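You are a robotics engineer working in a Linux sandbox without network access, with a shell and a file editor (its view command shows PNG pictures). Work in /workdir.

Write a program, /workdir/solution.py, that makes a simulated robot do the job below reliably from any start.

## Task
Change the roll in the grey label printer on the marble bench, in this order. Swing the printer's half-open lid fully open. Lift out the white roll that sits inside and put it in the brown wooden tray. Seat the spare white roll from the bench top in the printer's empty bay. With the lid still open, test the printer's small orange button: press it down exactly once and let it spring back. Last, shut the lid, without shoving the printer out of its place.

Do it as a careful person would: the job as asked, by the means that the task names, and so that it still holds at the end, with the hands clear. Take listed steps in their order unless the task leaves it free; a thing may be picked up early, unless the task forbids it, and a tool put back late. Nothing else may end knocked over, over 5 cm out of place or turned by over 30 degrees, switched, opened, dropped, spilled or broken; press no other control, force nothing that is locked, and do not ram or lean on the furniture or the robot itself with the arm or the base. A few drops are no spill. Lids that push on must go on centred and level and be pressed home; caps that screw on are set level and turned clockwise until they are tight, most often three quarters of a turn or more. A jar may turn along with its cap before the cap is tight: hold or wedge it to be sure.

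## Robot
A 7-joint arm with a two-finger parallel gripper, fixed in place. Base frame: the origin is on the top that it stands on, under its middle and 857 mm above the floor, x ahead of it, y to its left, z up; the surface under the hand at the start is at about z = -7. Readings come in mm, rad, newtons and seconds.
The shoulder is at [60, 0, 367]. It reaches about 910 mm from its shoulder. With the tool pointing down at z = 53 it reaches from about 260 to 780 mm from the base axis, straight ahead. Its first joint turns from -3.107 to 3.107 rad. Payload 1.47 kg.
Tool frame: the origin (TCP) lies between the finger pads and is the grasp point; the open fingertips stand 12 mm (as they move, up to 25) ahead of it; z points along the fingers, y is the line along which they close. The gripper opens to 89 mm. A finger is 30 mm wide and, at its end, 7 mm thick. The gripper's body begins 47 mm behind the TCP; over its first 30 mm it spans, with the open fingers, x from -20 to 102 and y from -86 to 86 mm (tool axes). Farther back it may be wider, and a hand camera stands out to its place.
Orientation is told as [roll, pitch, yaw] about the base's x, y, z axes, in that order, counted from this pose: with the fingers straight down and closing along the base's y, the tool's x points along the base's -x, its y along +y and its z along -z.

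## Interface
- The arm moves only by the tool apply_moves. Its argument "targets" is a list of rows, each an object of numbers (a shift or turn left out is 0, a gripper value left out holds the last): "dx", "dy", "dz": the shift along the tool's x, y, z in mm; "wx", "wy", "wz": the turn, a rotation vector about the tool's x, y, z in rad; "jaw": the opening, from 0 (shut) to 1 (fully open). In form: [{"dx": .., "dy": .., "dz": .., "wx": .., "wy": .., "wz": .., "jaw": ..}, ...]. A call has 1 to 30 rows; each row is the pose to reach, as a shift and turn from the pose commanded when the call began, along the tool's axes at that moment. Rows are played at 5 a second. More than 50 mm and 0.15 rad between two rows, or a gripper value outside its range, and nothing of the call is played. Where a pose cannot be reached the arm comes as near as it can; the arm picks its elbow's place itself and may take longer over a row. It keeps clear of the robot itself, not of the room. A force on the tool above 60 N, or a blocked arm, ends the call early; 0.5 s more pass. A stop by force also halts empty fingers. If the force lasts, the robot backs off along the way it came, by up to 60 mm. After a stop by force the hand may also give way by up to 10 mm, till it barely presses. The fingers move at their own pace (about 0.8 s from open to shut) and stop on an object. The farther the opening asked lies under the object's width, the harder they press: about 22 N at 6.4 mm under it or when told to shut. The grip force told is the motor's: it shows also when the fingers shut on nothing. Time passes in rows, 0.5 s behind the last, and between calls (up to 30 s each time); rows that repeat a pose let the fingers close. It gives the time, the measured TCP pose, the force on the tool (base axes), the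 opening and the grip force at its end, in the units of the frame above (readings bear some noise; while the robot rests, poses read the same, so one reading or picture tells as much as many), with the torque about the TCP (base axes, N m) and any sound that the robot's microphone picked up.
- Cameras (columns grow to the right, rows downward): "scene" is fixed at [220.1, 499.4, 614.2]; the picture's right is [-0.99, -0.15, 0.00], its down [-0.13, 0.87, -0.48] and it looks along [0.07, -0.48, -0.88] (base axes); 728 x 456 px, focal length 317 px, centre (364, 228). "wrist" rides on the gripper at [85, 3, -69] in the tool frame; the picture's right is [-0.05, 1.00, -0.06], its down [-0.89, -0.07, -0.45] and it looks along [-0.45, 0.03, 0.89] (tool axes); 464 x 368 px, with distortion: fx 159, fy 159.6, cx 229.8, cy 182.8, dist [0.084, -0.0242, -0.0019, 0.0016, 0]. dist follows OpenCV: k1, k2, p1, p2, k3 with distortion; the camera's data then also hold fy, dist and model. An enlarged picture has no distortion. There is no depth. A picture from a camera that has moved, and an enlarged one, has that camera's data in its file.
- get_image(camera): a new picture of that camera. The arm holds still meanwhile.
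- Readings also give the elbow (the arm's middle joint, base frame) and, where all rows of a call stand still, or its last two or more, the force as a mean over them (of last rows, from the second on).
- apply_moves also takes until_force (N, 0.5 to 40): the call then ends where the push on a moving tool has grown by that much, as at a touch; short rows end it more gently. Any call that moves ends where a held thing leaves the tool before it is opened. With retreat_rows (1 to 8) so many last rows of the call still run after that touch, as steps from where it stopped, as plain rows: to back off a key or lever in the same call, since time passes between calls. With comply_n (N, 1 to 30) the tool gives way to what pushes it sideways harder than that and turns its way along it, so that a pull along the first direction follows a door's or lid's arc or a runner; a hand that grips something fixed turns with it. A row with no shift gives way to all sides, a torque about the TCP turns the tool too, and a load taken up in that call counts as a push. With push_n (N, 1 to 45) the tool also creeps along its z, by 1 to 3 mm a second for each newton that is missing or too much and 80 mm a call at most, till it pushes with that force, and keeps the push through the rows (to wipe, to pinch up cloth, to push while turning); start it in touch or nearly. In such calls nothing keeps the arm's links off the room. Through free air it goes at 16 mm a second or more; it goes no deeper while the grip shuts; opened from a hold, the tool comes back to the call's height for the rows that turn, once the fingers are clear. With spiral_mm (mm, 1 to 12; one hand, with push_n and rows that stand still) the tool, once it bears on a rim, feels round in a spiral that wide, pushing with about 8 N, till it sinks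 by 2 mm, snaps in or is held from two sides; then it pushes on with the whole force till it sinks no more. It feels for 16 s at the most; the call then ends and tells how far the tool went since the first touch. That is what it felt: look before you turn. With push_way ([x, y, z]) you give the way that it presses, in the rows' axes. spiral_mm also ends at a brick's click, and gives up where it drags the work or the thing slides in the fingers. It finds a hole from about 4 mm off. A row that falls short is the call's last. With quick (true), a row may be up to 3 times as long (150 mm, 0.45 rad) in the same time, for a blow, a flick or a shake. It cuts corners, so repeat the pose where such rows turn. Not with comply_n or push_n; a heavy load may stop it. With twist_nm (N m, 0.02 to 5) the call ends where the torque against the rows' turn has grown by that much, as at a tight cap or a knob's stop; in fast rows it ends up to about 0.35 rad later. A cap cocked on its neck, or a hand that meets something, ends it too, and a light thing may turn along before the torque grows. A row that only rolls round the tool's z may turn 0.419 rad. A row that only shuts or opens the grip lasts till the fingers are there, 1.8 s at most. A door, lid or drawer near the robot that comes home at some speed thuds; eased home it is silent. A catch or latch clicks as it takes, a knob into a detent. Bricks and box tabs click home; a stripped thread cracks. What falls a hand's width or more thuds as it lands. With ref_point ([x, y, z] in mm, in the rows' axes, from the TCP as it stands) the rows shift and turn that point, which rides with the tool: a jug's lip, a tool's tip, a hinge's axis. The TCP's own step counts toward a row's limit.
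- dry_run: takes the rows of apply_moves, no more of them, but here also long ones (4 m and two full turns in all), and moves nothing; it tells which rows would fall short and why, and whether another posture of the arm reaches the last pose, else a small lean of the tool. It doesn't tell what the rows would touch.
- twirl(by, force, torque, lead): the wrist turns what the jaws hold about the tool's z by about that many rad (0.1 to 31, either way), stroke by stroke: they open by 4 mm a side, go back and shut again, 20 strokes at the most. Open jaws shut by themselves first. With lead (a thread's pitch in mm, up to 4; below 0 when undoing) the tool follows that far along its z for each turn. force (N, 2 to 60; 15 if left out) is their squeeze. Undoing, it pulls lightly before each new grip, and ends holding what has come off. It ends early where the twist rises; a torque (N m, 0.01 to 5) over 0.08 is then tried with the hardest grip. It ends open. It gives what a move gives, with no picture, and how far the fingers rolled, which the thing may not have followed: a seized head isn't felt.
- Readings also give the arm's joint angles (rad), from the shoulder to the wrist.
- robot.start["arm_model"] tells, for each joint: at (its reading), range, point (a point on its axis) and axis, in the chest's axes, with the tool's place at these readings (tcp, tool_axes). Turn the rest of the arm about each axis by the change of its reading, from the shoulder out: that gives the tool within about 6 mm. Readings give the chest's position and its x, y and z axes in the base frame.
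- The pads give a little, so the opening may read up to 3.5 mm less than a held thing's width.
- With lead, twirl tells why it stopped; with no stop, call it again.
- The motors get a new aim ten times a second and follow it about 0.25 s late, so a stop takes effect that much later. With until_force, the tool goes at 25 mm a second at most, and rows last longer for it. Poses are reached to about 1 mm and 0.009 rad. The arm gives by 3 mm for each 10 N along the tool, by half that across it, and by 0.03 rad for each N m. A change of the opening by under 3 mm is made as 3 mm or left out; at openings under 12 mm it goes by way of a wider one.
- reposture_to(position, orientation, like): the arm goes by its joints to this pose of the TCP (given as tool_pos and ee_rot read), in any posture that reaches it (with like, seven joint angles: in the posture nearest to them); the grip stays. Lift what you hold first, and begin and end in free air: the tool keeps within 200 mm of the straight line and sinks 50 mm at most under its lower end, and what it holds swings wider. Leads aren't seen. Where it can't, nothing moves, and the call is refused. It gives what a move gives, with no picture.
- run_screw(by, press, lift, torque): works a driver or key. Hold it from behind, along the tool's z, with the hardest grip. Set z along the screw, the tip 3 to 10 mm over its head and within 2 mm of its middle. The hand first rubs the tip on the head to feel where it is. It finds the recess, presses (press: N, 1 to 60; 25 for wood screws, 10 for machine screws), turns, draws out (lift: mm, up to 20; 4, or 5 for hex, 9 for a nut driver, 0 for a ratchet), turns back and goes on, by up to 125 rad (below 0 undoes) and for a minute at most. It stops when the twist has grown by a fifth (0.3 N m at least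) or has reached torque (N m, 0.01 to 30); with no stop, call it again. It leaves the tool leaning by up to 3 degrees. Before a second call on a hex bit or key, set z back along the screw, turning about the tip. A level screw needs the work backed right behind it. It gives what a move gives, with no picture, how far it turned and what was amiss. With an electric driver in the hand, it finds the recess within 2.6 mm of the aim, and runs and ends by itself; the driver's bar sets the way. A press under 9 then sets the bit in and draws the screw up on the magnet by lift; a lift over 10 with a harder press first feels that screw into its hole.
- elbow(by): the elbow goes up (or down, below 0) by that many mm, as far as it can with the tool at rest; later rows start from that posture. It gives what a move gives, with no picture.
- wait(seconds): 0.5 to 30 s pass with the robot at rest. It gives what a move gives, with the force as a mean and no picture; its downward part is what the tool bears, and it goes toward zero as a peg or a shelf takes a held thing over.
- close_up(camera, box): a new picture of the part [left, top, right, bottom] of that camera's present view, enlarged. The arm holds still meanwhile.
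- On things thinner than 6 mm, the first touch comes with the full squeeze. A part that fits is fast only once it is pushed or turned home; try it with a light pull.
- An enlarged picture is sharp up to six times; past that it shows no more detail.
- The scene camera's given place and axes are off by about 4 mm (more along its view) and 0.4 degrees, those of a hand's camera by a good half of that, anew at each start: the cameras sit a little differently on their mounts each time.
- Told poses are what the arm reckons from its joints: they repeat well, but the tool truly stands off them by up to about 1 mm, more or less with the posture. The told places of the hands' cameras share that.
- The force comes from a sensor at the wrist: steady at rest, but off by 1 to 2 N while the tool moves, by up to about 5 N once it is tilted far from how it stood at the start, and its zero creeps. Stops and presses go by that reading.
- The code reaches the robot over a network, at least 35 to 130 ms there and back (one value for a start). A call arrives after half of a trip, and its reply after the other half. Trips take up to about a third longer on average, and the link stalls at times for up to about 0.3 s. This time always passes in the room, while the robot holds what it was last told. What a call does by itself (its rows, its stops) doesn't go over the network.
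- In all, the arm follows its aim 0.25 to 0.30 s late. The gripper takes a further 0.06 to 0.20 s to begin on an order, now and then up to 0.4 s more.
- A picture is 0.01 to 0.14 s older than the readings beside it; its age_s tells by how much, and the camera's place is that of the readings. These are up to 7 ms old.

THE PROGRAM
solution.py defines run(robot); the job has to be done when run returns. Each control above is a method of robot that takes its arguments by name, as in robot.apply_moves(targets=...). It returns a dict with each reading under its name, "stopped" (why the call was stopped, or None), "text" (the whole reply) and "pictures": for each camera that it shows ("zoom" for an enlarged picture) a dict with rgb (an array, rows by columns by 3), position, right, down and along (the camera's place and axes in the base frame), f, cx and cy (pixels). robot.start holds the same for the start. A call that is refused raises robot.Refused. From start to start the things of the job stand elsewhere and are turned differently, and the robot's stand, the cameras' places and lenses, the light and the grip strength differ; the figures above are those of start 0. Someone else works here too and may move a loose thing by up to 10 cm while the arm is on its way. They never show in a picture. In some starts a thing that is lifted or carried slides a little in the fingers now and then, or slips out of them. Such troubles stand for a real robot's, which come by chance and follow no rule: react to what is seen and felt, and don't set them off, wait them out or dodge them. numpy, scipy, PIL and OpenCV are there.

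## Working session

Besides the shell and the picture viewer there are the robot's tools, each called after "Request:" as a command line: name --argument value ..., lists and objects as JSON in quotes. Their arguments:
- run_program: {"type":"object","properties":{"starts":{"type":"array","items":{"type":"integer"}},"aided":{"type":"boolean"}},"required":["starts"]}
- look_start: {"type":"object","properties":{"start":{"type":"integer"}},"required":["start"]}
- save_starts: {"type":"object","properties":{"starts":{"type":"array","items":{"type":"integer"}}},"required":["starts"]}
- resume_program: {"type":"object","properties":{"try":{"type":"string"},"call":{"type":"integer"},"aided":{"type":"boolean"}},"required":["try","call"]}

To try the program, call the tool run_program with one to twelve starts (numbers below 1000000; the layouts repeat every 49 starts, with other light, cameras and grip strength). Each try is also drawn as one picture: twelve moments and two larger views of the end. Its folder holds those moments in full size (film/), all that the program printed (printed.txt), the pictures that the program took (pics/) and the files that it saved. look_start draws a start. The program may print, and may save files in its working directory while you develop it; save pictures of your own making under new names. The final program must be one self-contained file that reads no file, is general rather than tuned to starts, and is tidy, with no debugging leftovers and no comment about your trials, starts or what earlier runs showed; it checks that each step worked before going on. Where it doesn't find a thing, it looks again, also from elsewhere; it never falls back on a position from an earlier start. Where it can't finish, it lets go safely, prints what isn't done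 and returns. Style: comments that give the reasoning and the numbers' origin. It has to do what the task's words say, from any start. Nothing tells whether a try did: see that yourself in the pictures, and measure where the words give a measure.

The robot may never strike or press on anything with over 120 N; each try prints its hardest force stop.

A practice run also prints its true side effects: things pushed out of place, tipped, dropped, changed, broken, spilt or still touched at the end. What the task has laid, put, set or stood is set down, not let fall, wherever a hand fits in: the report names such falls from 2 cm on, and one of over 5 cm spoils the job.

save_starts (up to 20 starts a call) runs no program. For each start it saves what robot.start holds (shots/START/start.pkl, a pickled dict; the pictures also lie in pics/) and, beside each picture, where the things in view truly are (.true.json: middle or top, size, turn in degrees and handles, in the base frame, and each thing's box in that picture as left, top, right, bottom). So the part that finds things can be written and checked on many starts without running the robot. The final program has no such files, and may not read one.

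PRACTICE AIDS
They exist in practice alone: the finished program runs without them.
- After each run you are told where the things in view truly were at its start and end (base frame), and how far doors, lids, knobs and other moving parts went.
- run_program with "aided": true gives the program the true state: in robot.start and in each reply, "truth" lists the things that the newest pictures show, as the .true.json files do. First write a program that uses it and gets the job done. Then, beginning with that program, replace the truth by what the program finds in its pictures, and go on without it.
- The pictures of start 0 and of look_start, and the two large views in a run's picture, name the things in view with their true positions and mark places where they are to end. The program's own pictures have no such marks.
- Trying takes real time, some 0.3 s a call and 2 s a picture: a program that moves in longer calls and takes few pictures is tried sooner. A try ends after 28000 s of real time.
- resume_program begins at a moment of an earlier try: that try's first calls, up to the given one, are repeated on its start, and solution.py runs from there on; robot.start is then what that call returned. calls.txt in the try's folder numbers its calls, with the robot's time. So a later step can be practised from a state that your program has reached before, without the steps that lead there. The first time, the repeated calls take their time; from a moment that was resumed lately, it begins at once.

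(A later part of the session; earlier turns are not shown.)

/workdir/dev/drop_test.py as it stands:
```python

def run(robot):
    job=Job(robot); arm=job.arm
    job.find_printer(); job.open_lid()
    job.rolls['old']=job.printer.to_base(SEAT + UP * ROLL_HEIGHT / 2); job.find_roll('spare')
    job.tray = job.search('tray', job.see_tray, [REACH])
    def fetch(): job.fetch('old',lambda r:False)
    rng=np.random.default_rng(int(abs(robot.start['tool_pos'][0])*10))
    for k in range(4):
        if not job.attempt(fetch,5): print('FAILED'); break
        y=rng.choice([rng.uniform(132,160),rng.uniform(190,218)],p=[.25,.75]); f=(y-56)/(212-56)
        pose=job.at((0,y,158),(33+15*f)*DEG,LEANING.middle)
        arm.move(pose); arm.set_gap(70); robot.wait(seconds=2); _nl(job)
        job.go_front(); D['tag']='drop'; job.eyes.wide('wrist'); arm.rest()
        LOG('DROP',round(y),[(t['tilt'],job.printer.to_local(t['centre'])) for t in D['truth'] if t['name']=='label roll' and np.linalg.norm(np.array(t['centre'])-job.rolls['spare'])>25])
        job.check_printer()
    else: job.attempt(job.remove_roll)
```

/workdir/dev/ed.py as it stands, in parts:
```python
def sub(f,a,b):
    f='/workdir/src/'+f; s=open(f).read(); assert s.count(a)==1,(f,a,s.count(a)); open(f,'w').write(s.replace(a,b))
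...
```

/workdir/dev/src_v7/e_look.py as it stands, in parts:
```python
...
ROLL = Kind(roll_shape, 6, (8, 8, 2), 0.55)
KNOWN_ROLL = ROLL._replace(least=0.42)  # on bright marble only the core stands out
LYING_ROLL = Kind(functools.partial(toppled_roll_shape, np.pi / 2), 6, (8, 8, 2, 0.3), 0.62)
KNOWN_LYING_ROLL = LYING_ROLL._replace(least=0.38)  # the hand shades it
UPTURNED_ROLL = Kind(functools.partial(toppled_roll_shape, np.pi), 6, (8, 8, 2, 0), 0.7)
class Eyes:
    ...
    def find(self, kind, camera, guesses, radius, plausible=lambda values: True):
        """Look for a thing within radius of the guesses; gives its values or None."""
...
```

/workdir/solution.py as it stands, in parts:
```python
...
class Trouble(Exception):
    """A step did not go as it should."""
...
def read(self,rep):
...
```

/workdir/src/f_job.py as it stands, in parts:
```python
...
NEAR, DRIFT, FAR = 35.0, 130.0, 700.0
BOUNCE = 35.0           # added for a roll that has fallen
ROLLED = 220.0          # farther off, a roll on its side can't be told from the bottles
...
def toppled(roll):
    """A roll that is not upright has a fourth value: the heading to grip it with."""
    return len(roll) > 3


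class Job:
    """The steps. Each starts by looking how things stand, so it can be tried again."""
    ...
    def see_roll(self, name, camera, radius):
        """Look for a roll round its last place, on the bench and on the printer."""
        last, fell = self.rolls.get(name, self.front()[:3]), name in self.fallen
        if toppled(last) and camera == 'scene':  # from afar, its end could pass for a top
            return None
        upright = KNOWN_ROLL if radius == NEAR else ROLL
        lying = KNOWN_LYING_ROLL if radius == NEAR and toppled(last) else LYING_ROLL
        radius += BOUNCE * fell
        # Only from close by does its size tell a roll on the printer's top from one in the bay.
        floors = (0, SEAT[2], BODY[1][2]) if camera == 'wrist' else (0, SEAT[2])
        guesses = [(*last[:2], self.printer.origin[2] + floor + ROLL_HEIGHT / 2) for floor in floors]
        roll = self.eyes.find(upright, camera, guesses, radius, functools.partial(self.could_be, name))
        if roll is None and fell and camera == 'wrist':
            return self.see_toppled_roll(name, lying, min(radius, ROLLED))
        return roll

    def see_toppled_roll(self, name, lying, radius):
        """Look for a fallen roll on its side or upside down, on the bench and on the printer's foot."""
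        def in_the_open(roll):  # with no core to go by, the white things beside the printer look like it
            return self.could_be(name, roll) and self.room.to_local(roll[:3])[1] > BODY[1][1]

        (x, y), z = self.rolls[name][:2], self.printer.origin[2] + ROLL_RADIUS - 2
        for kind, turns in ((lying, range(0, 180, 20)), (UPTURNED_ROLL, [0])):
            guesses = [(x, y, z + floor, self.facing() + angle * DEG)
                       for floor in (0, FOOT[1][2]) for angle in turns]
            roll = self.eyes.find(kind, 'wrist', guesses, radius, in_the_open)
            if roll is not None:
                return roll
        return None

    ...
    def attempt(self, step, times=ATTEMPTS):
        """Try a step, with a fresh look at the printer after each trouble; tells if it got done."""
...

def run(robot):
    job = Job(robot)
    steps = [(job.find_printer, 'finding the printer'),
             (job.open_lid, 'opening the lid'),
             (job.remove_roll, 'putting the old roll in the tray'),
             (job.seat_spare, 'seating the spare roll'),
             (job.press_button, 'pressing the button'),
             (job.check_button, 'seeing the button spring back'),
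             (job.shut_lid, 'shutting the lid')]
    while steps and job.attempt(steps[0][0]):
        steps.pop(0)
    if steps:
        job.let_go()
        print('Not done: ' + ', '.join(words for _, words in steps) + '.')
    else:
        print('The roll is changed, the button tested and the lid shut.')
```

```bash
cd /workdir; for s in 148 155; do echo == $s; grep -vE "posture| pr |find printer" runs/047_start$s/log.txt | sed -n '/DROP/,$p' | cut -c1-165 | head -34; done
```

```text
== 148
 82.2 DROP 191 [(90, array([-20.7, 274.8,  30.1]))]
 90.2 find roll scene None m 0.09 err  2s
 92.4 find roll wrist None m 0.02 err  2s
 94.8 find lyingroll wrist [ 513.4 -122.4   25.1   -1.5] m 0.75 err [ 0.4  0.6 -1.9] 3s
 99.7    over [array([511.6, -93.8,  32.9, -86.4,  55. ]), array([511.6, -93.8,  32.9, -86.4,  55. ])] [ 0.4  0.7 -0.3  2.1 -1.1  0.9  2.7]
101.9 find roll wrist None m 0.08 err  2s
104.3 find lyingroll wrist [ 513.3 -122.9   26.1    1.6] m 0.73 err [ 0.3  0.1 -0.9] 3s
107.2    feel False [-0.   0.2  0.6] [-3.4 -1.  -1. ] 105.0
108.8    tr held [10.  1. 28.] 0; gap 59.5
123.3    over [array([496.9, -94.9,  50.4, -51.6, -35. ])] [-0.3  0.7 -0.   1.8  0.3  1.2  0.3]
126.5    feel True [-0.6  0.8 10.7] [0.1 0.6 0.3] 105.0
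128.0    tr roll [492. -89.  22.] 0; gap 77.9
137.2 find roll scene [490.1 -92.3  22.2] m 0.89 err [-1.9 -3.3  0.2] 2s
142.0    over [array([488.7, -88. ,  55. , -72.1,  33. ]), array([488.7, -88. ,  55. , -72.1,  33. ])] [ 0.3  0.4 -0.3  2.4 -1.2  0.5  2.3]
144.3 find roll wrist [492.2 -88.8  22.1] m 0.89 err [0.2 0.2 0.1] 2s
147.3    feel False [ 0.4  0.1 -0.1] [-1.6 -0.8 -0.6] 105.0
148.8    tr held [-14.   1.  29.] 0; gap 59.5
154.6    >> ['heard: thud']
154.6    tr roll [438. -85.  27.] 90; gap 69.7
158.4    tr roll [304.  -4.  27.] 90; gap 88.4
161.5 DROP 201 [(90, array([-223.8,  403.5,   30.2]))]
169.4 find roll scene None m 0.06 err  2s
171.6 find roll wrist None m 0.02 err  2s
173.9 find lyingroll wrist None m 0.12 err  2s
176.1 find upturned wrist None m 0.02 err  2s
178.4 find roll scene None m 0.03 err  2s
180.7 find roll wrist None m 0.02 err  2s
183.3 find lyingroll wrist None m 0.17 err  2s
185.6 find upturned wrist None m 0.00 err  2s
188.3 find roll scene None m 0.04 err  3s
190.8 find roll wrist None m 0.12 err  2s
193.6 find lyingroll wrist None m 0.21 err  2s
195.8 find upturned wrist None m 0.03 err  2s
201.6 find roll scene None m 0.07 err  2s
== 155
 85.0 DROP 191 [(90, array([  3.5, 257.5,  30.4]))]
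 93.3 find roll scene None m 0.00 err  2s
 95.7 find roll wrist None m 0.03 err  2s
 98.2 find lyingroll wrist [444.1 199.5  18.7   2.3] m 0.91 err [-0.9  1.5 -8.3] 2s
103.1    over [array([425.9, 221.7,  26.6, -50.7,  55. ]), array([425.9, 221.7,  26.6, -50.7,  55. ])] [ 1.3  0.7 -0.3  2.2 -0.9  0.9  2.7]
105.5 find roll wrist None m 0.02 err  2s
108.0 find lyingroll wrist [444.7 197.4  25.6  -0.9] m 0.64 err [-0.3 -0.6 -1.4] 3s
110.9    feel False [ 0.2  1.2 -0.4] [0.2 1.2 2.2] 105.0
112.5    tr held [10. -0. 29.] 0; gap 59.3
127.8    over [array([385.5, 209.4,  50.6,  -6.5, -35. ])] [ 0.8  0.6 -0.4  2.   0.5  1.2  0.1]
131.0    feel True [-0.5 -0.1 11.9] [ 0.2 -0.2 -0.6] 105.0
132.2    tr roll [375. 210.  22.] 0; gap 77.5
141.7 find roll scene [379.9 215.2  21.1] m 0.88 err [ 4.9  5.2 -0.9] 3s
146.9    over [array([376.7, 218.5,  53.9, -46.1,  33. ]), array([376.7, 218.5,  53.9, -46.1,  33. ])] [ 1.2  0.3 -0.4  2.5 -0.9  0.6  2.4]
149.4 find roll wrist [375.5 209.7  22.2] m 0.85 err [ 0.5 -0.3  0.2] 2s
152.4    feel False [0.5 0.5 0.2] [0.2 0.9 1.1] 105.0
154.1    tr held [-15.  -0.  29.] 0; gap 59.5
160.3    >> ['heard: thud']
160.3    tr roll [460. 239.  27.] 90; gap 69.9
167.3 DROP 216 [(90, array([ 41.7, 279.5,  30.1]))]
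175.9 find roll scene None m 0.06 err  2s
178.2 find roll wrist None m 0.02 err  2s
180.8 find lyingroll wrist [457.5 238.   32.3   0.4] m 0.62 err [-2.5 -1.   5.3] 3s
187.5    over [array([457.5, 238. ,  44.3,  22.9,   0. ]), array([457.5, 238. ,  44.3,  22.9,   0. ])] [ 0.8  0.4 -0.2  2.3  0.2  0.5 -0. ]
189.8 find roll wrist None m 0.10 err  2s
192.4 find lyingroll wrist [460.  239.4  25.9  -1.2] m 0.56 err [-0.   0.4 -1.1] 2s
195.4    feel False [-0.7  0.1 -0.6] [0.2 0.3 0.2] 105.0
197.5    tr held [ 1. -0. 12.] 0; gap 50.7
212.3    over [array([403.3, 179.6,  33.7, -50.3,   0. ])] [ 1.   0.3 -0.4  2.5  0.4  0.3  1. ]
215.3    feel True [-0.2 -0.  14.3] [-0.2  0.2  0.5] 105.0
216.9    tr roll [404. 178.  27.] 90; gap 78.5
225.5 find roll scene None m 0.01 err  2s
227.9 find roll wrist None m 0.03 err  2s
230.4 find lyingroll wrist [405.  178.4  24.4   0.7] m 0.83 err [ 1.   0.4 -2.6] 2s
```

```bash
cd /workdir; for s in 150 157; do echo == $s; grep -E "DROP|TROUBLE|find (lying|upt).*\[|find roll.*\[.*m" runs/047_start$s/log.txt | sed -n '/DROP/,$p' | cut -c1-135 | head -44; done
```

```text
== 150
 83.9 DROP 205 [(90, array([-164.9,  274.6,   31.4]))]
138.5 find lyingroll wrist [345.4 141.2  27.    2.3] m 0.65 err [ 1.4  1.2 -3. ] 3s
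153.4 find lyingroll wrist [344.6 141.8  26.7  -0.8] m 0.82 err [ 0.6  1.8 -3.3] 2s
187.7 find roll scene [404.6 258.1  24.5] m 0.93 err [ 2.6  1.1 -0.5] 2s
194.9 find roll wrist [401.3 259.6  23.8] m 0.98 err [-0.7  2.6 -1.2] 2s
201.8 TROUBLE stopped in row 7: the held thing left the tool; the commanded pose is now the measured one [-37.4 315.8 189.7] [ 1.2  0.2
211.2 find roll scene [392.4 244.7  24.4] m 0.93 err [ 3.4  0.7 -0.6] 2s
218.4 find roll wrist [389.5 246.4  24.4] m 0.98 err [ 0.5  2.4 -0.6] 2s
225.3 TROUBLE stopped in row 7: the held thing left the tool; the commanded pose is now the measured one [-55.4 315.5 190.3] [ 1.2  0.1
234.4 find roll scene [391.8 244.2  24.5] m 0.93 err [ 2.8  1.2 -0.5] 2s
241.6 find roll wrist [388.2 245.9  23.8] m 0.98 err [-0.8  2.9 -1.2] 2s
259.1 DROP 198 [(90, array([ 31.6, 243.9,  31.2]))]
271.7 find lyingroll wrist [495.8 271.   22.1  -0.7] m 0.99 err [-1.2  4.  -7.9] 2s
281.0 find lyingroll wrist [497.5 270.   27.2  -0.7] m 0.76 err [ 0.5  3.  -2.8] 2s
287.4 TROUBLE stopped in row 6: the held thing left the tool; the commanded pose is now the measured one [ 32.9 306.8 131.9] [ 1.3  0.6
302.0 find lyingroll wrist [473.  299.3  26.2   2.4] m 0.85 err [-1.   3.3 -3.8] 3s
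311.5 find lyingroll wrist [474.2 299.2  26.7   2.4] m 0.85 err [ 0.2  3.2 -3.3] 2s
329.2 TROUBLE stopped in row 13: the held thing left the tool; the commanded pose is now the measured one [-34.9 304.  190.4] [ 0.6  0.
340.5 find roll scene [428.2 253.3  24.1] m 0.94 err [ 3.2  1.3 -0.9] 2s
347.6 find roll wrist [424.6 255.1  23.8] m 0.98 err [-0.4  3.1 -1.2] 2s
364.8 DROP 198 [(90, array([-20.2, 242.2,  31.4]))]
377.5 find lyingroll wrist [462.4 229.4  24.   -0.7] m 0.97 err [-1.6  2.4 -6. ] 3s
386.9 find lyingroll wrist [463.8 230.   27.3  -0.7] m 0.76 err [-0.2  3.  -2.7] 3s
419.9 find roll scene [403.7 257.3  24.7] m 0.94 err [ 2.7  1.3 -0.3] 3s
427.1 find roll wrist [400.7 258.6  24.5] m 0.98 err [-0.3  2.6 -0.5] 2s
444.2 DROP 205 [(90, array([ 56.9, 263.7,  31.2]))]
462.2 find lyingroll wrist [497.5 301.9  26.1   2.5] m 0.80 err [-1.5  2.9 -3.9] 2s
471.8 find lyingroll wrist [498.4 302.1  26.8  -0.7] m 0.84 err [-0.6  3.1 -3.2] 3s
474.4 TROUBLE the fingers met something on their way to the roll [ 56.1 294.5  48.1] [ 1.2  0.9 -0.3  1.9 -1.1  0.9  2.6]
492.8 find lyingroll wrist [497.2 301.9  26.    2.5] m 0.82 err [-1.8  2.9 -4. ] 3s
502.3 find lyingroll wrist [498.5 302.   26.7  -0.7] m 0.84 err [-0.5  3.  -3.3] 2s
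512.6 TROUBLE the fingers missed the roll [ 56.8 294.7  37.5] [ 1.2  0.9 -0.2  1.9 -1.1  0.9  2.6]
531.2 find lyingroll wrist [496.2 300.   26.1  -0.6] m 0.80 err [-1.8  3.  -3.9] 2s
540.9 find lyingroll wrist [497.2 300.3  26.7  -0.6] m 0.86 err [-0.8  3.3 -3.3] 3s
550.9 TROUBLE the fingers missed the roll [ 53.9 294.1  37.9] [ 1.2  0.9 -0.3  1.9 -1.1  0.9  2.6]
569.7 find lyingroll wrist [494.9 298.3  26.   -0.6] m 0.83 err [-1.1  2.3 -4. ] 3s
579.2 find lyingroll wrist [495.9 298.5  26.8   2.5] m 0.89 err [-0.1  2.5 -3.2] 3s
589.5 TROUBLE the fingers missed the roll [ 51.5 294.5  36.9] [ 1.2  0.9 -0.3  1.9 -1.1  0.9  2.6]
608.2 find lyingroll wrist [493.3 297.   26.2  -0.6] m 0.84 err [-0.7  3.  -3.8] 3s
618.0 find lyingroll wrist [494.2 297.2  26.7  -0.6] m 0.87 err [ 0.2  3.2 -3.3] 3s
628.8 TROUBLE the fingers missed the roll [ 50.  294.9  38.2] [ 1.2  0.9 -0.2  1.9 -1.1  0.9  2.6]
648.4 find lyingroll wrist [490.6 293.9  26.7   2.5] m 0.86 err [-1.4  2.9 -3.3] 2s
657.9 find lyingroll wrist [491.5 294.4  27.3   2.5] m 0.89 err [-0.5  3.4 -2.7] 2s
668.2 TROUBLE the fingers missed the roll [ 45.9 295.8  37.9] [ 1.3  0.9 -0.4  1.9 -1.   0.8  2.6]
== 157
 85.0 DROP 213 [(90, array([ 25.1, 263. ,  30. ]))]
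 97.7 find lyingroll wrist [462.7 271.9  26.1  -1. ] m 0.80 err [ 0.7 -0.1 -2.9] 3s
107.2 find lyingroll wrist [462.8 271.7  27.3  -1. ] m 0.88 err [ 0.8 -0.3 -1.7] 3s
142.4 find roll scene [387.6 267.1  24.5] m 0.89 err [5.6 4.1 0.5] 2s
149.9 find roll wrist [429.4 216.5  24.2] m 0.91 err [0.4 0.5 0.2] 2s
149.9 TROUBLE the old roll is not as it seemed from afar [-36.  312.3 103.6] [ 1.1  0.3 -0.3  2.5 -1.2  0.5  2.4]
160.4 find roll scene [435.2 219.4  24.8] m 0.85 err [6.2 3.4 0.8] 3s
167.7 find roll wrist [429.3 215.9  22.8] m 0.88 err [ 0.3 -0.1 -1.2] 2s
186.2 DROP 135 [(180, array([ -1. , 255.8,  25. ]))]
210.9 find upturned wrist [446.2 250.4  19.1  -0.8] m 0.98 err [-0.8  1.4 -4.9] 2s
220.3 find lyingroll wrist [444.2 249.2  33.3  -0.2] m 0.55 err [-2.8  0.2  9.3] 2s
238.2 TROUBLE stopped in row 13: the held thing left the tool; the commanded pose is now the measured one [-34.2 304.6 190.3] [ 0.6  0.
344.4 TROUBLE the old roll is not in sight [130.2 340.  299.7] [ 0.9  0.4 -0.2  1.6  0.1  1.2  1.5]
449.0 TROUBLE the old roll is not in sight [130.  340.6 299.3] [ 0.9  0.4 -0.1  1.6  0.1  1.2  1.6]
553.8 TROUBLE the old roll is not in sight [129.4 340.  300. ] [ 0.9  0.4 -0.2  1.6  0.1  1.1  1.5]
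659.7 TROUBLE the old roll is not in sight [130.2 340.  300.4] [ 0.8  0.4 -0.1  1.6  0.1  1.2  1.6]
```

```bash
cd /workdir; grep -vE "posture| pr |find printer" runs/047_start155/log.txt | awk '$1>230' | cut -c1-165 | head -12; python3 - <<'E'
import json,glob
L=[json.loads(l) for l in open('/workdir/runs/047_start155/meta.jsonl')]
P=sorted(glob.glob('/workdir/runs/047_start155/pics/*.png'))
print(len(L),len(P),P[-8:])
E
cat dev/q1.py
```

```text
230.4 find lyingroll wrist [405.  178.4  24.4   0.7] m 0.83 err [ 1.   0.4 -2.6] 2s
237.8    over [array([405. , 178.4,  36.4,  39.1,   0. ]), array([405. , 178.4,  36.4,  39.1,   0. ])] [ 1.2  0.4 -0.7  2.5  0.7  0.4 -0.7]
240.2 find roll wrist None m 0.30 err  2s
242.9 find lyingroll wrist None m 0.37 err  3s
245.2 find upturned wrist None m 0.06 err  2s
245.2 TROUBLE the old roll is not where it was [-40.2 267.9  84.7] [ 1.2  0.4 -0.7  2.5  0.7  0.4 -0.7]
258.1 find roll wrist None m 0.04 err  2s
260.7 find lyingroll wrist [404.7 178.4  24.6   0.7] m 0.84 err [ 0.7  0.4 -2.4] 2s
268.1    over [array([404.7, 178.4,  36.6,  39.1,   0. ]), array([404.7, 178.4,  36.6,  39.1,   0. ])] [ 1.2  0.4 -0.7  2.5  0.7  0.4 -0.7]
270.6 find roll wrist None m 0.32 err  2s
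273.2 find lyingroll wrist None m 0.36 err  3s
275.7 find upturned wrist None m 0.07 err  2s
105 107 ['/workdir/runs/047_start155/pics/377_zoom.png', '/workdir/runs/047_start155/pics/380_scene.png', '/workdir/runs/047_start155/pics/385_wrist.png', '/workdir/runs/047_start155/pics/386_zoom.png', '/workdir/runs/047_start155/pics/389_wrist.png', '/workdir/runs/047_start155/pics/390_zoom.png', '/workdir/runs/047_start155/pics/391_zoom.png', '/workdir/runs/047_start155/pics/394_wrist.png']
from v0 import *
for f in ('e_look','f_job'): exec(compile(open(f'/workdir/src/{f}.py').read(),f,'exec'))
class R: pass
def mk(s):
    d,th=load(s)[0],load(s%49)[1]; o,yaw,lid=trueP(th); r=R(); r.start=d; j=Job(r); j.keep_printer(np.r_[o,yaw,LID_STOP]); j.room=j.printer
    sp=[np.array(t['centre']) for t in th if t['name']=='label roll' and t['centre'][2]<35][0]
    t=[t for t in th if t['name']=='amenity tray' and 'top' in t][0]
    return j,sp,np.r_[np.array(t['top'])-6*UP,t['yaw']*DEG,np.array(t['size'][:2])/2+12]
def least(ch,track,solids,gap):
    hand, L = hand_balls(gap), np.full(4, np.inf); who=[0,0]
    for joints,freedom in track:
        room=[]
        for k,balls in enumerate(ch.balls(joints,hand)):
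            M=np.array([box_distance(balls[:, :3], *solid) - balls[:, 3] for solid in solids]); room.append(M.min())
            if M.min()<L[2+k]: who[k]=tuple(map(int,np.unravel_index(M.argmin(),M.shape)))
        L = np.minimum(L, [freedom, np.minimum(joints - ch.low, ch.high - joints).min(), *room])
    return L,who,joints
if __name__=='__main__':
  for s in starts():
    j,sp,tr=mk(s); ch=j.arm.chain
    if j.room.to_local(j.arm.pose[:3])[1]<150:
        got=[]; j.arm.move=got.append; j.leave_shelf()
        print(s,j.room.to_local(got[0][:3]),*least(ch,ch.track(j.arm.joints,[j.arm.pose,got[0]],ch.posture(j.front(),ELBOW_UP)),j.solids(),89)[:2])
```

```bash
cd /workdir/dev && python3 - <<'E'
from ed import *
sub('f_job.py', '''        upright = KNOWN_ROLL if radius == NEAR else ROLL
        lying = KNOWN_LYING_ROLL if radius == NEAR and toppled(last) else LYING_ROLL
        radius += BOUNCE * fell
''', '''        known, radius = radius == NEAR, radius + BOUNCE * fell
''')
sub('f_job.py', '''        roll = self.eyes.find(upright, camera, guesses, radius, functools.partial(self.could_be, name))
        if roll is None and fell and camera == 'wrist':
            return self.see_toppled_roll(name, lying, min(radius, ROLLED))
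''', '''        roll = self.eyes.find(KNOWN_ROLL if known else ROLL, camera, guesses, radius,
                              functools.partial(self.could_be, name))
        if roll is None and fell and camera == 'wrist':
            return self.see_toppled_roll(name, min(radius, ROLLED), known and toppled(last))
''')
sub('f_job.py', "def see_toppled_roll(self, name, lying, radius):", "def see_toppled_roll(self, name, radius, known):")
sub('f_job.py', '''        for kind, turns in ((lying, range(0, 180, 20)), (UPTURNED_ROLL, [0])):
''', '''        for kind in [LYING_ROLL, UPTURNED_ROLL] + [KNOWN_LYING_ROLL] * known:
            turns = [0] if kind is UPTURNED_ROLL else range(0, 180, 20)
''')
sub('e_look.py', "least=0.38)", "least=0.3)")
E
cd /workdir; bash build.sh debug; cat dev/drop_test.py | sed 's/^def run(robot)/def drop_run(robot)/' >> solution.py; cat >> solution.py <<'E'

_run=run
def run(robot):
    x=robot.start['truth']; lid=[t for t in x if t['name']=='label printer lid'][0]['now']
    if abs(lid-53.1)<.2: return drop_run(robot)
    def never(self): raise Trouble('forced')
    Job.check_tray=never; Job.attempt.__defaults__=(2,)
    _run(robot)
E
```

```text
(no output)
```

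Request:
run_program --starts '[155,201]' --aided true

```text
start 155: the program ran to its end; ended at 866 s after 894 calls; force stops 0; side effects: label roll tipped; label roll is still touched; label roll was dropped, not set down; picture: runs/048_start155/film.png
truly, at the start (base frame, mm): label printer lid middle [588.0, 22.0, 148.0], turned to 53.1 degrees (shut 0.0, open 105.0); label roll middle [571.0, 42.0, 48.0], turned -139.0 degrees; amenity tray top [590.0, 513.0, 2.0], turned -160.0 degrees; label roll middle [345.0, 34.0, 22.0], turned 131.0 degrees; print button middle [492.0, 77.0, 72.0], slid to -0.0 (shut 0.0, open 3.0); label printer middle [545.0, 72.0, 47.0], turned -139.0 degrees; wrapped jasmine soap middle [204.0, -74.0, 5.0], turned -145.0 degrees; label printer plug middle [741.0, -139.0, 167.0], turned -139.0 degrees; label printer cord middle [684.0, -62.0, 43.0]
truly, at the end (base frame, mm): label printer lid middle [621.0, -18.0, 152.0], turned to 104.5 degrees (shut 0.0, open 105.0); label roll middle [396.0, 186.0, 29.0], turned -136.0 degrees; amenity tray top [592.0, 517.0, 2.0], turned -161.0 degrees; label roll middle [345.0, 34.0, 22.0], turned 131.0 degrees; label printer middle [545.0, 71.0, 47.0], turned -139.0 degrees; spares drawer middle [274.0, 216.0, -183.0], slid to 0.0 (shut 0.0, open 336.0); wrapped jasmine soap middle [204.0, -74.0, 5.0], turned -145.0 degrees; amenity tray middle [592.0, 517.0, 9.0], turned -161.0 degrees; toothbrush charger middle [789.0, 88.0, 27.0], turned -139.0 degrees; mini shampoo bottle middle [242.0, -190.0, 39.0], turned -130.0 degrees; rechargeable battery middle [194.0, -180.0, 21.0], turned -139.0 degrees; steriliser box start button middle [835.0, 272.0,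 31.0], slid to -0.0 (shut 0.0, open 3.0)
truly, parts that move: label printer lid turns from 0 (shut) to 105 (open) degrees: 53.1 at the start, 53.1 to 104.5 on the way, 104.5 at the end; print button slides from 0 (shut) to 3 (open) mm: -0 at the start, -0 to -0 on the way, -0 at the end; spares drawer slides from 0 (shut) to 336 (open) mm: 0 at the start, 0 to 0 on the way, 0 at the end; steriliser box start button slides from 0 (shut) to 3 (open) mm: -0 at the start, -0 to -0 on the way, -0 at the end; steriliser box lid turns from 0 (shut) to 105 (open) degrees: -0 at the start, -0 to -0 on the way, -0 at the end; battery drawer slides from 0 (shut) to 336 (open) mm: 0 at the start, 0 to 0 on the way, 0 at the end
fetch: stopped in row 5: the held thing left the tool; the commanded pose is now the measured one
fetch: stopped in row 3: the held thing left the tool; the commanded pose is now the measured one
fetch: stopped in row 7: the held thing left the tool; the commanded pose is now the measured one
fetch: the old roll is not where it was
remove_roll: the old roll is not as it seemed from afar
remove_roll: the roll met no floor where one should be
remove_roll: the roll met no floor where one should be
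remove_roll: the roll met no floor where one should be
remove_roll: the roll met no floor where one should be
remove_roll: the roll met no floor where one should be
remove_roll: the roll met no floor where one should be
remove_roll: the roll met no floor where one should be
remove_roll: the roll met no floor where one should be
remove_roll: the roll met no floor where one should be

start 201: the program ran to its end; ended at 129 s after 106 calls; force stops 0; side effects: none; picture: runs/048_start201/film.png
truly, at the start (base frame, mm): label printer lid middle [616.0, 99.0, 143.0], turned to 49.1 degrees (shut 0.0, open 105.0); label roll middle [600.0, 116.0, 45.0], turned -137.0 degrees; amenity tray top [371.0, 465.0, -1.0], turned -154.0 degrees; label roll middle [327.0, 56.0, 19.0], turned 132.0 degrees; print button middle [520.0, 149.0, 69.0], slid to -0.0 (shut 0.0, open 3.0)
truly, at the end (base frame, mm): label printer lid middle [654.0, 60.0, 149.0], turned to 105.0 degrees (shut 0.0, open 105.0); label roll middle [396.0, 273.0, 19.0], turned -112.0 degrees; amenity tray top [371.0, 465.0, -1.0], turned -154.0 degrees; label roll middle [327.0, 56.0, 19.0], turned 132.0 degrees; label printer bay top [601.0, 116.0, 20.0], turned -136.0 degrees; print button middle [521.0, 147.0, 69.0], slid to -0.0 (shut 0.0, open 3.0); label printer middle [574.0, 145.0, 44.0], turned -136.0 degrees; amenity tray middle [371.0, 465.0, 5.0], turned -154.0 degrees; mini shampoo bottle middle [362.0, -43.0, 38.0], turned 152.0 degrees; label printer cord middle [719.0, 17.0, 40.0]; wrapped jasmine soap middle [235.0, 31.0, 3.0], turned -63.0 degrees; toothbrush charger middle [816.0, 172.0, 24.0], turned -137.0 degrees; label printer plug middle [778.0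, -57.0, 164.0], turned -137.0 degrees; spares drawer middle [296.0, 278.0, -186.0], slid to 0.0 (shut 0.0, open 336.0); steriliser box start button middle [854.0, 358.0, 28.0], slid to -0.0 (shut 0.0, open 3.0)
truly, parts that move: label printer lid turns from 0 (shut) to 105 (open) degrees: 49.1 at the start, 49.1 to 105 on the way, 105 at the end; print button slides from 0 (shut) to 3 (open) mm: -0 at the start, -0 to -0 on the way, -0 at the end; spares drawer slides from 0 (shut) to 336 (open) mm: 0 at the start, 0 to 0 on the way, 0 at the end; steriliser box start button slides from 0 (shut) to 3 (open) mm: -0 at the start, -0 to -0 on the way, -0 at the end; steriliser box lid turns from 0 (shut) to 105 (open) degrees: -0 at the start, -0 to -0 on the way, -0 at the end
remove_roll: forced
remove_roll: forced
Not done: putting the old roll in the tray, seating the spare roll, pressing the button, seeing the button spring back, shutting the lid.
```

```bash
cd /workdir; grep -E "DROP|TROUBLE|find (lying|upt).*\[|find roll.*\[.*m|feel|tr held" runs/048_start155/log.txt | sed -n '/DROP/,$p' | cut -c1-125 | awk '$1>480' | head -30
```

```text
553.3 find lyingroll wrist [475.3 361.2  24.5  -0.3] m 0.65 err [ 0.3  0.2 -1.5] 3s
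574.6 find lyingroll wrist [442.5 390.3  25.3  -0.9] m 0.31 err [-32.5  29.3  -0.7] 3s
574.6 TROUBLE the old roll is not as it seemed from afar [134.1 363.1  84.3] [ 0.7  0.7 -0.   1.9  0.   0.6  1. ]
622.1 find lyingroll wrist [474.  363.1  22.6  -0.2] m 0.72 err [-1.   2.1 -3.4] 2s
641.9 find lyingroll wrist [480.5 365.1  25.    1.1] m 0.34 err [ 5.5  4.1 -1. ] 3s
644.9    feel False [0.  0.4 0.7] [-0.3 -0.2  0.3] 104.5
646.5    tr held [-7.  0. 16.] 0; tray [593. 517.   2.] 0; gap 59.3
648.7    tr held [-7.  0. 19.] 0; gap 59.3
651.1    tr held [-10.  -1.  24.] 0; gap 59.3
663.2    feel True [ 0.3 -0.5 28.6] [-0.4 -0.3  0.6] 104.5
663.2 TROUBLE the roll met no floor where one should be [-40.1 269.4  55.6] [ 0.8  0.4 -0.3  2.5  0.5  0.2  1. ]
688.5    feel True [-0.6  0.6 30.7] [-0.4 -0.2  0.6] 104.5
688.5 TROUBLE the roll met no floor where one should be [-40.  270.8  57.7] [ 0.9  0.4 -0.3  2.5  0.5  0.3  1. ]
712.7    tr held [-8.  0. 27.] 0; gap 59.3
713.7    feel True [-0.  -0.3 34.8] [-0.3 -0.1 -0.1] 104.5
713.7 TROUBLE the roll met no floor where one should be [-40.2 269.8  61.8] [ 0.9  0.4 -0.3  2.5  0.5  0.3  1. ]
738.7    feel True [-0.1  0.6 34.3] [-0.2 -0.2 -0.4] 104.5
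738.7 TROUBLE the roll met no floor where one should be [-39.7 270.5  61.3] [ 0.9  0.4 -0.3  2.5  0.5  0.3  1. ]
763.9    feel True [ 0.3 -0.3 33.2] [-0.3 -0.1 -0.4] 104.5
763.9 TROUBLE the roll met no floor where one should be [-40.  269.6  60.2] [ 0.9  0.4 -0.3  2.5  0.5  0.3  1. ]
789.4    feel True [ 0.1 -0.1 32.4] [-0.2 -0.1 -0.2] 104.5
789.4 TROUBLE the roll met no floor where one should be [-40.  269.8  59.4] [ 0.9  0.4 -0.3  2.5  0.5  0.3  1. ]
815.0    feel True [ 0.3 -0.5 31.7] [-0.1 -0.2 -0.2] 104.5
815.0 TROUBLE the roll met no floor where one should be [-40.1 269.4  58.7] [ 0.9  0.4 -0.3  2.5  0.5  0.3  0.9]
840.3    feel True [-0.7  0.1 30.8] [-0.3 -0.4 -0.3] 104.5
840.3 TROUBLE the roll met no floor where one should be [-40.4 270.5  57.8] [ 0.9  0.4 -0.3  2.5  0.5  0.3  0.9]
865.7    feel True [ 0.1  0.1 30.2] [-0.3 -0.5 -0.3] 104.5
865.7 TROUBLE the roll met no floor where one should be [-39.8 270.   57.2] [ 0.9  0.4 -0.3  2.5  0.6  0.3  0.9]
```

```bash
cd /workdir; sed -i 's/LYING_ROLL._replace(least=0.3)/LYING_ROLL._replace(least=0.4)/' src/e_look.py; bash build.sh; cp -r src dev/src_v8; wc -l solution.py; awk 'length>108' solution.py; python3 -m pyflakes solution.py 2>&1 | head; grep -nE "truth|open\(|debug|trial|start [0-9]|earlier|LOG" solution.py; python3 - <<'E'
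import re,ast
s=open('/workdir/solution.py').read()
t=ast.parse(s)
names=set()
for n in ast.walk(t):
    if isinstance(n,(ast.FunctionDef,ast.ClassDef)): names.add(n.name)
for n in t.body:
    if isinstance(n,ast.Assign):
        for x in ast.walk(n.targets[0]):
            if isinstance(x,ast.Name): names.add(x.id)
print([n for n in names if len(re.findall(r'\b'+n+r'\b',s))<2])
E
sed -n '/    def could_be/,/    # ---- handling rolls/p' solution.py; sed -n '/    def shut_lid/,/    # ---- trying/p' solution.py; sed -n '52,60p' solution.py
```

```text
1308 solution.py
python3.13: No module named pyflakes
951:        def in_the_open(roll):  # with no core to go by, the white things beside the printer look like it
1277:    def lower_and_open(self):
['run']
    def could_be(self, name, roll):
        """Whether what is seen rests on something, and is not the other roll in the same line of sight."""
        sight = unit(roll[:3] - self.eyes.viewpoint)
        others = [other[:3] for key, other in self.rolls.items() if key != name]
        return (self.on_bench(roll) and abs(roll[2] - self.resting(roll)[2]) < SEAT[2] / 2
                and all(np.linalg.norm(np.cross(other - roll[:3], sight)) > NEAR for other in others))

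    def see_roll(self, name, camera, radius):
        """Look for a roll round its last place, on the bench and on the printer."""
        last, fell = self.rolls.get(name, self.front()[:3]), name in self.fallen
        if toppled(last) and camera == 'scene':  # from afar, its end could pass for a top
            return None
        known, radius = radius == NEAR, radius + BOUNCE * fell
        # Only from close by does its size tell a roll on the printer's top from one in the bay.
        floors = (0, SEAT[2], BODY[1][2]) if camera == 'wrist' else (0, SEAT[2])
        guesses = [(*last[:2], self.printer.origin[2] + floor + ROLL_HEIGHT / 2) for floor in floors]
        roll = self.eyes.find(KNOWN_ROLL if known else ROLL, camera, guesses, radius,
                              functools.partial(self.could_be, name))
        if roll is None and fell and camera == 'wrist':
            return self.see_toppled_roll(name, min(radius, ROLLED), known and toppled(last))
        return roll

    def see_toppled_roll(self, name, radius, known):
        """Look for a fallen roll on its side or upside down, on the bench and on the printer's foot."""
        def in_the_open(roll):  # with no core to go by, the white things beside the printer look like it
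            return self.could_be(name, roll) and self.room.to_local(roll[:3])[1] > BODY[1][1]

        (x, y), z = self.rolls[name][:2], self.printer.origin[2] + ROLL_RADIUS - 2
        for kind in [LYING_ROLL, UPTURNED_ROLL] + [KNOWN_LYING_ROLL] * known:
            turns = [0] if kind is UPTURNED_ROLL else range(0, 180, 20)
            guesses = [(x, y, z + floor, self.facing() + angle * DEG)
                       for floor in (0, FOOT[1][2]) for angle in turns]
            roll = self.eyes.find(kind, 'wrist', guesses, radius, in_the_open)
            if roll is not None:
                return roll
        return None

    def look_down_at(self, name):
        """Measure the place of a roll that is right under the hand."""
        last, roll = self.rolls[name], self.see_roll(name, 'wrist', NEAR)
        if roll is None:
            raise Trouble(f'the {name} roll is not where it was')
        self.rolls[name] = roll
        if toppled(roll) != toppled(last) or np.linalg.norm(roll[:2] - last[:2]) > NEAR:
            raise Trouble(f'the {name} roll is not as it seemed from afar')
        return roll

    def find_roll(self, name):
        radii = (NEAR, DRIFT, FAR) if name in self.rolls else (FAR,)
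        self.rolls[name] = self.search(f'{name} roll', functools.partial(self.see_roll, name), radii)

    # ---- handling rolls
    def shut_lid(self):
        """Swing the lid most of the way, then push its tab down with shut fingers until it clicks."""
        arm, tilt = self.arm, 38 * DEG  # the fingers' ends then clear the lid's edge behind the tab
        self.check_printer()
        if self.lid > 45 * DEG:
            self.swing_lid(35 * DEG)
            if self.lid > 45 * DEG:
                raise Trouble('the lid did not come forward')
        angles = np.linspace(self.lid + 8 * DEG, 4.5 * DEG, 10)  # it meets its latch at 2.6 degrees
        arc = [self.on_lid(angle, (0, 118, TAB[1][2]), tilt, LOWER_TIP) for angle in angles]
        arm.move(self.on_lid(angles[0], (0, 165, 20), tilt, LOWER_TIP), gap=0)
        arm.move(arc[0], step=15)
        if arm.feel(*arc, force=5, step=5) and arm.pose[2] > arc[-1][2] + 4:
            raise Trouble('something holds the lid up')
        # The latch takes up to 42 N. A step adds 5 N at most, and the robot stops at 60.
        clicks, unloaded = arm.clicks, arm.rest()
        for _ in range(26):
            latched = arm.clicks > clicks  # one step more then takes it home
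            # Under load the arm bends aside and would take the printer along, so the aim yields.
            aside = np.clip(ARM_GIVE * (arm.force - unloaded), -1, 1) * (1, 1, 0)
            if np.linalg.norm(arm.nudge(aside - 2 * UP)) > 53 or latched:
                break
        self.latched |= arm.clicks > clicks
        self.check_printer()
        self.latched &= self.lid < 4 * DEG
        if not self.latched:
            raise Trouble('the lid did not latch')

    # ---- trying and giving up

FULL_GAP = 89.0
ARM_GIVE = 0.3                             # mm for each newton, from the robot's description
FINGERS_DOWN = np.diag([-1.0, 1.0, -1.0])  # the tool's axes where ee_rot reads zero
# The lower edge of the shut fingertips in the tool's frame: they are 30 wide and 25 ahead.
LOWER_TIP = np.array([-15.0, 0.0, 25.0])


class Trouble(Exception):
```

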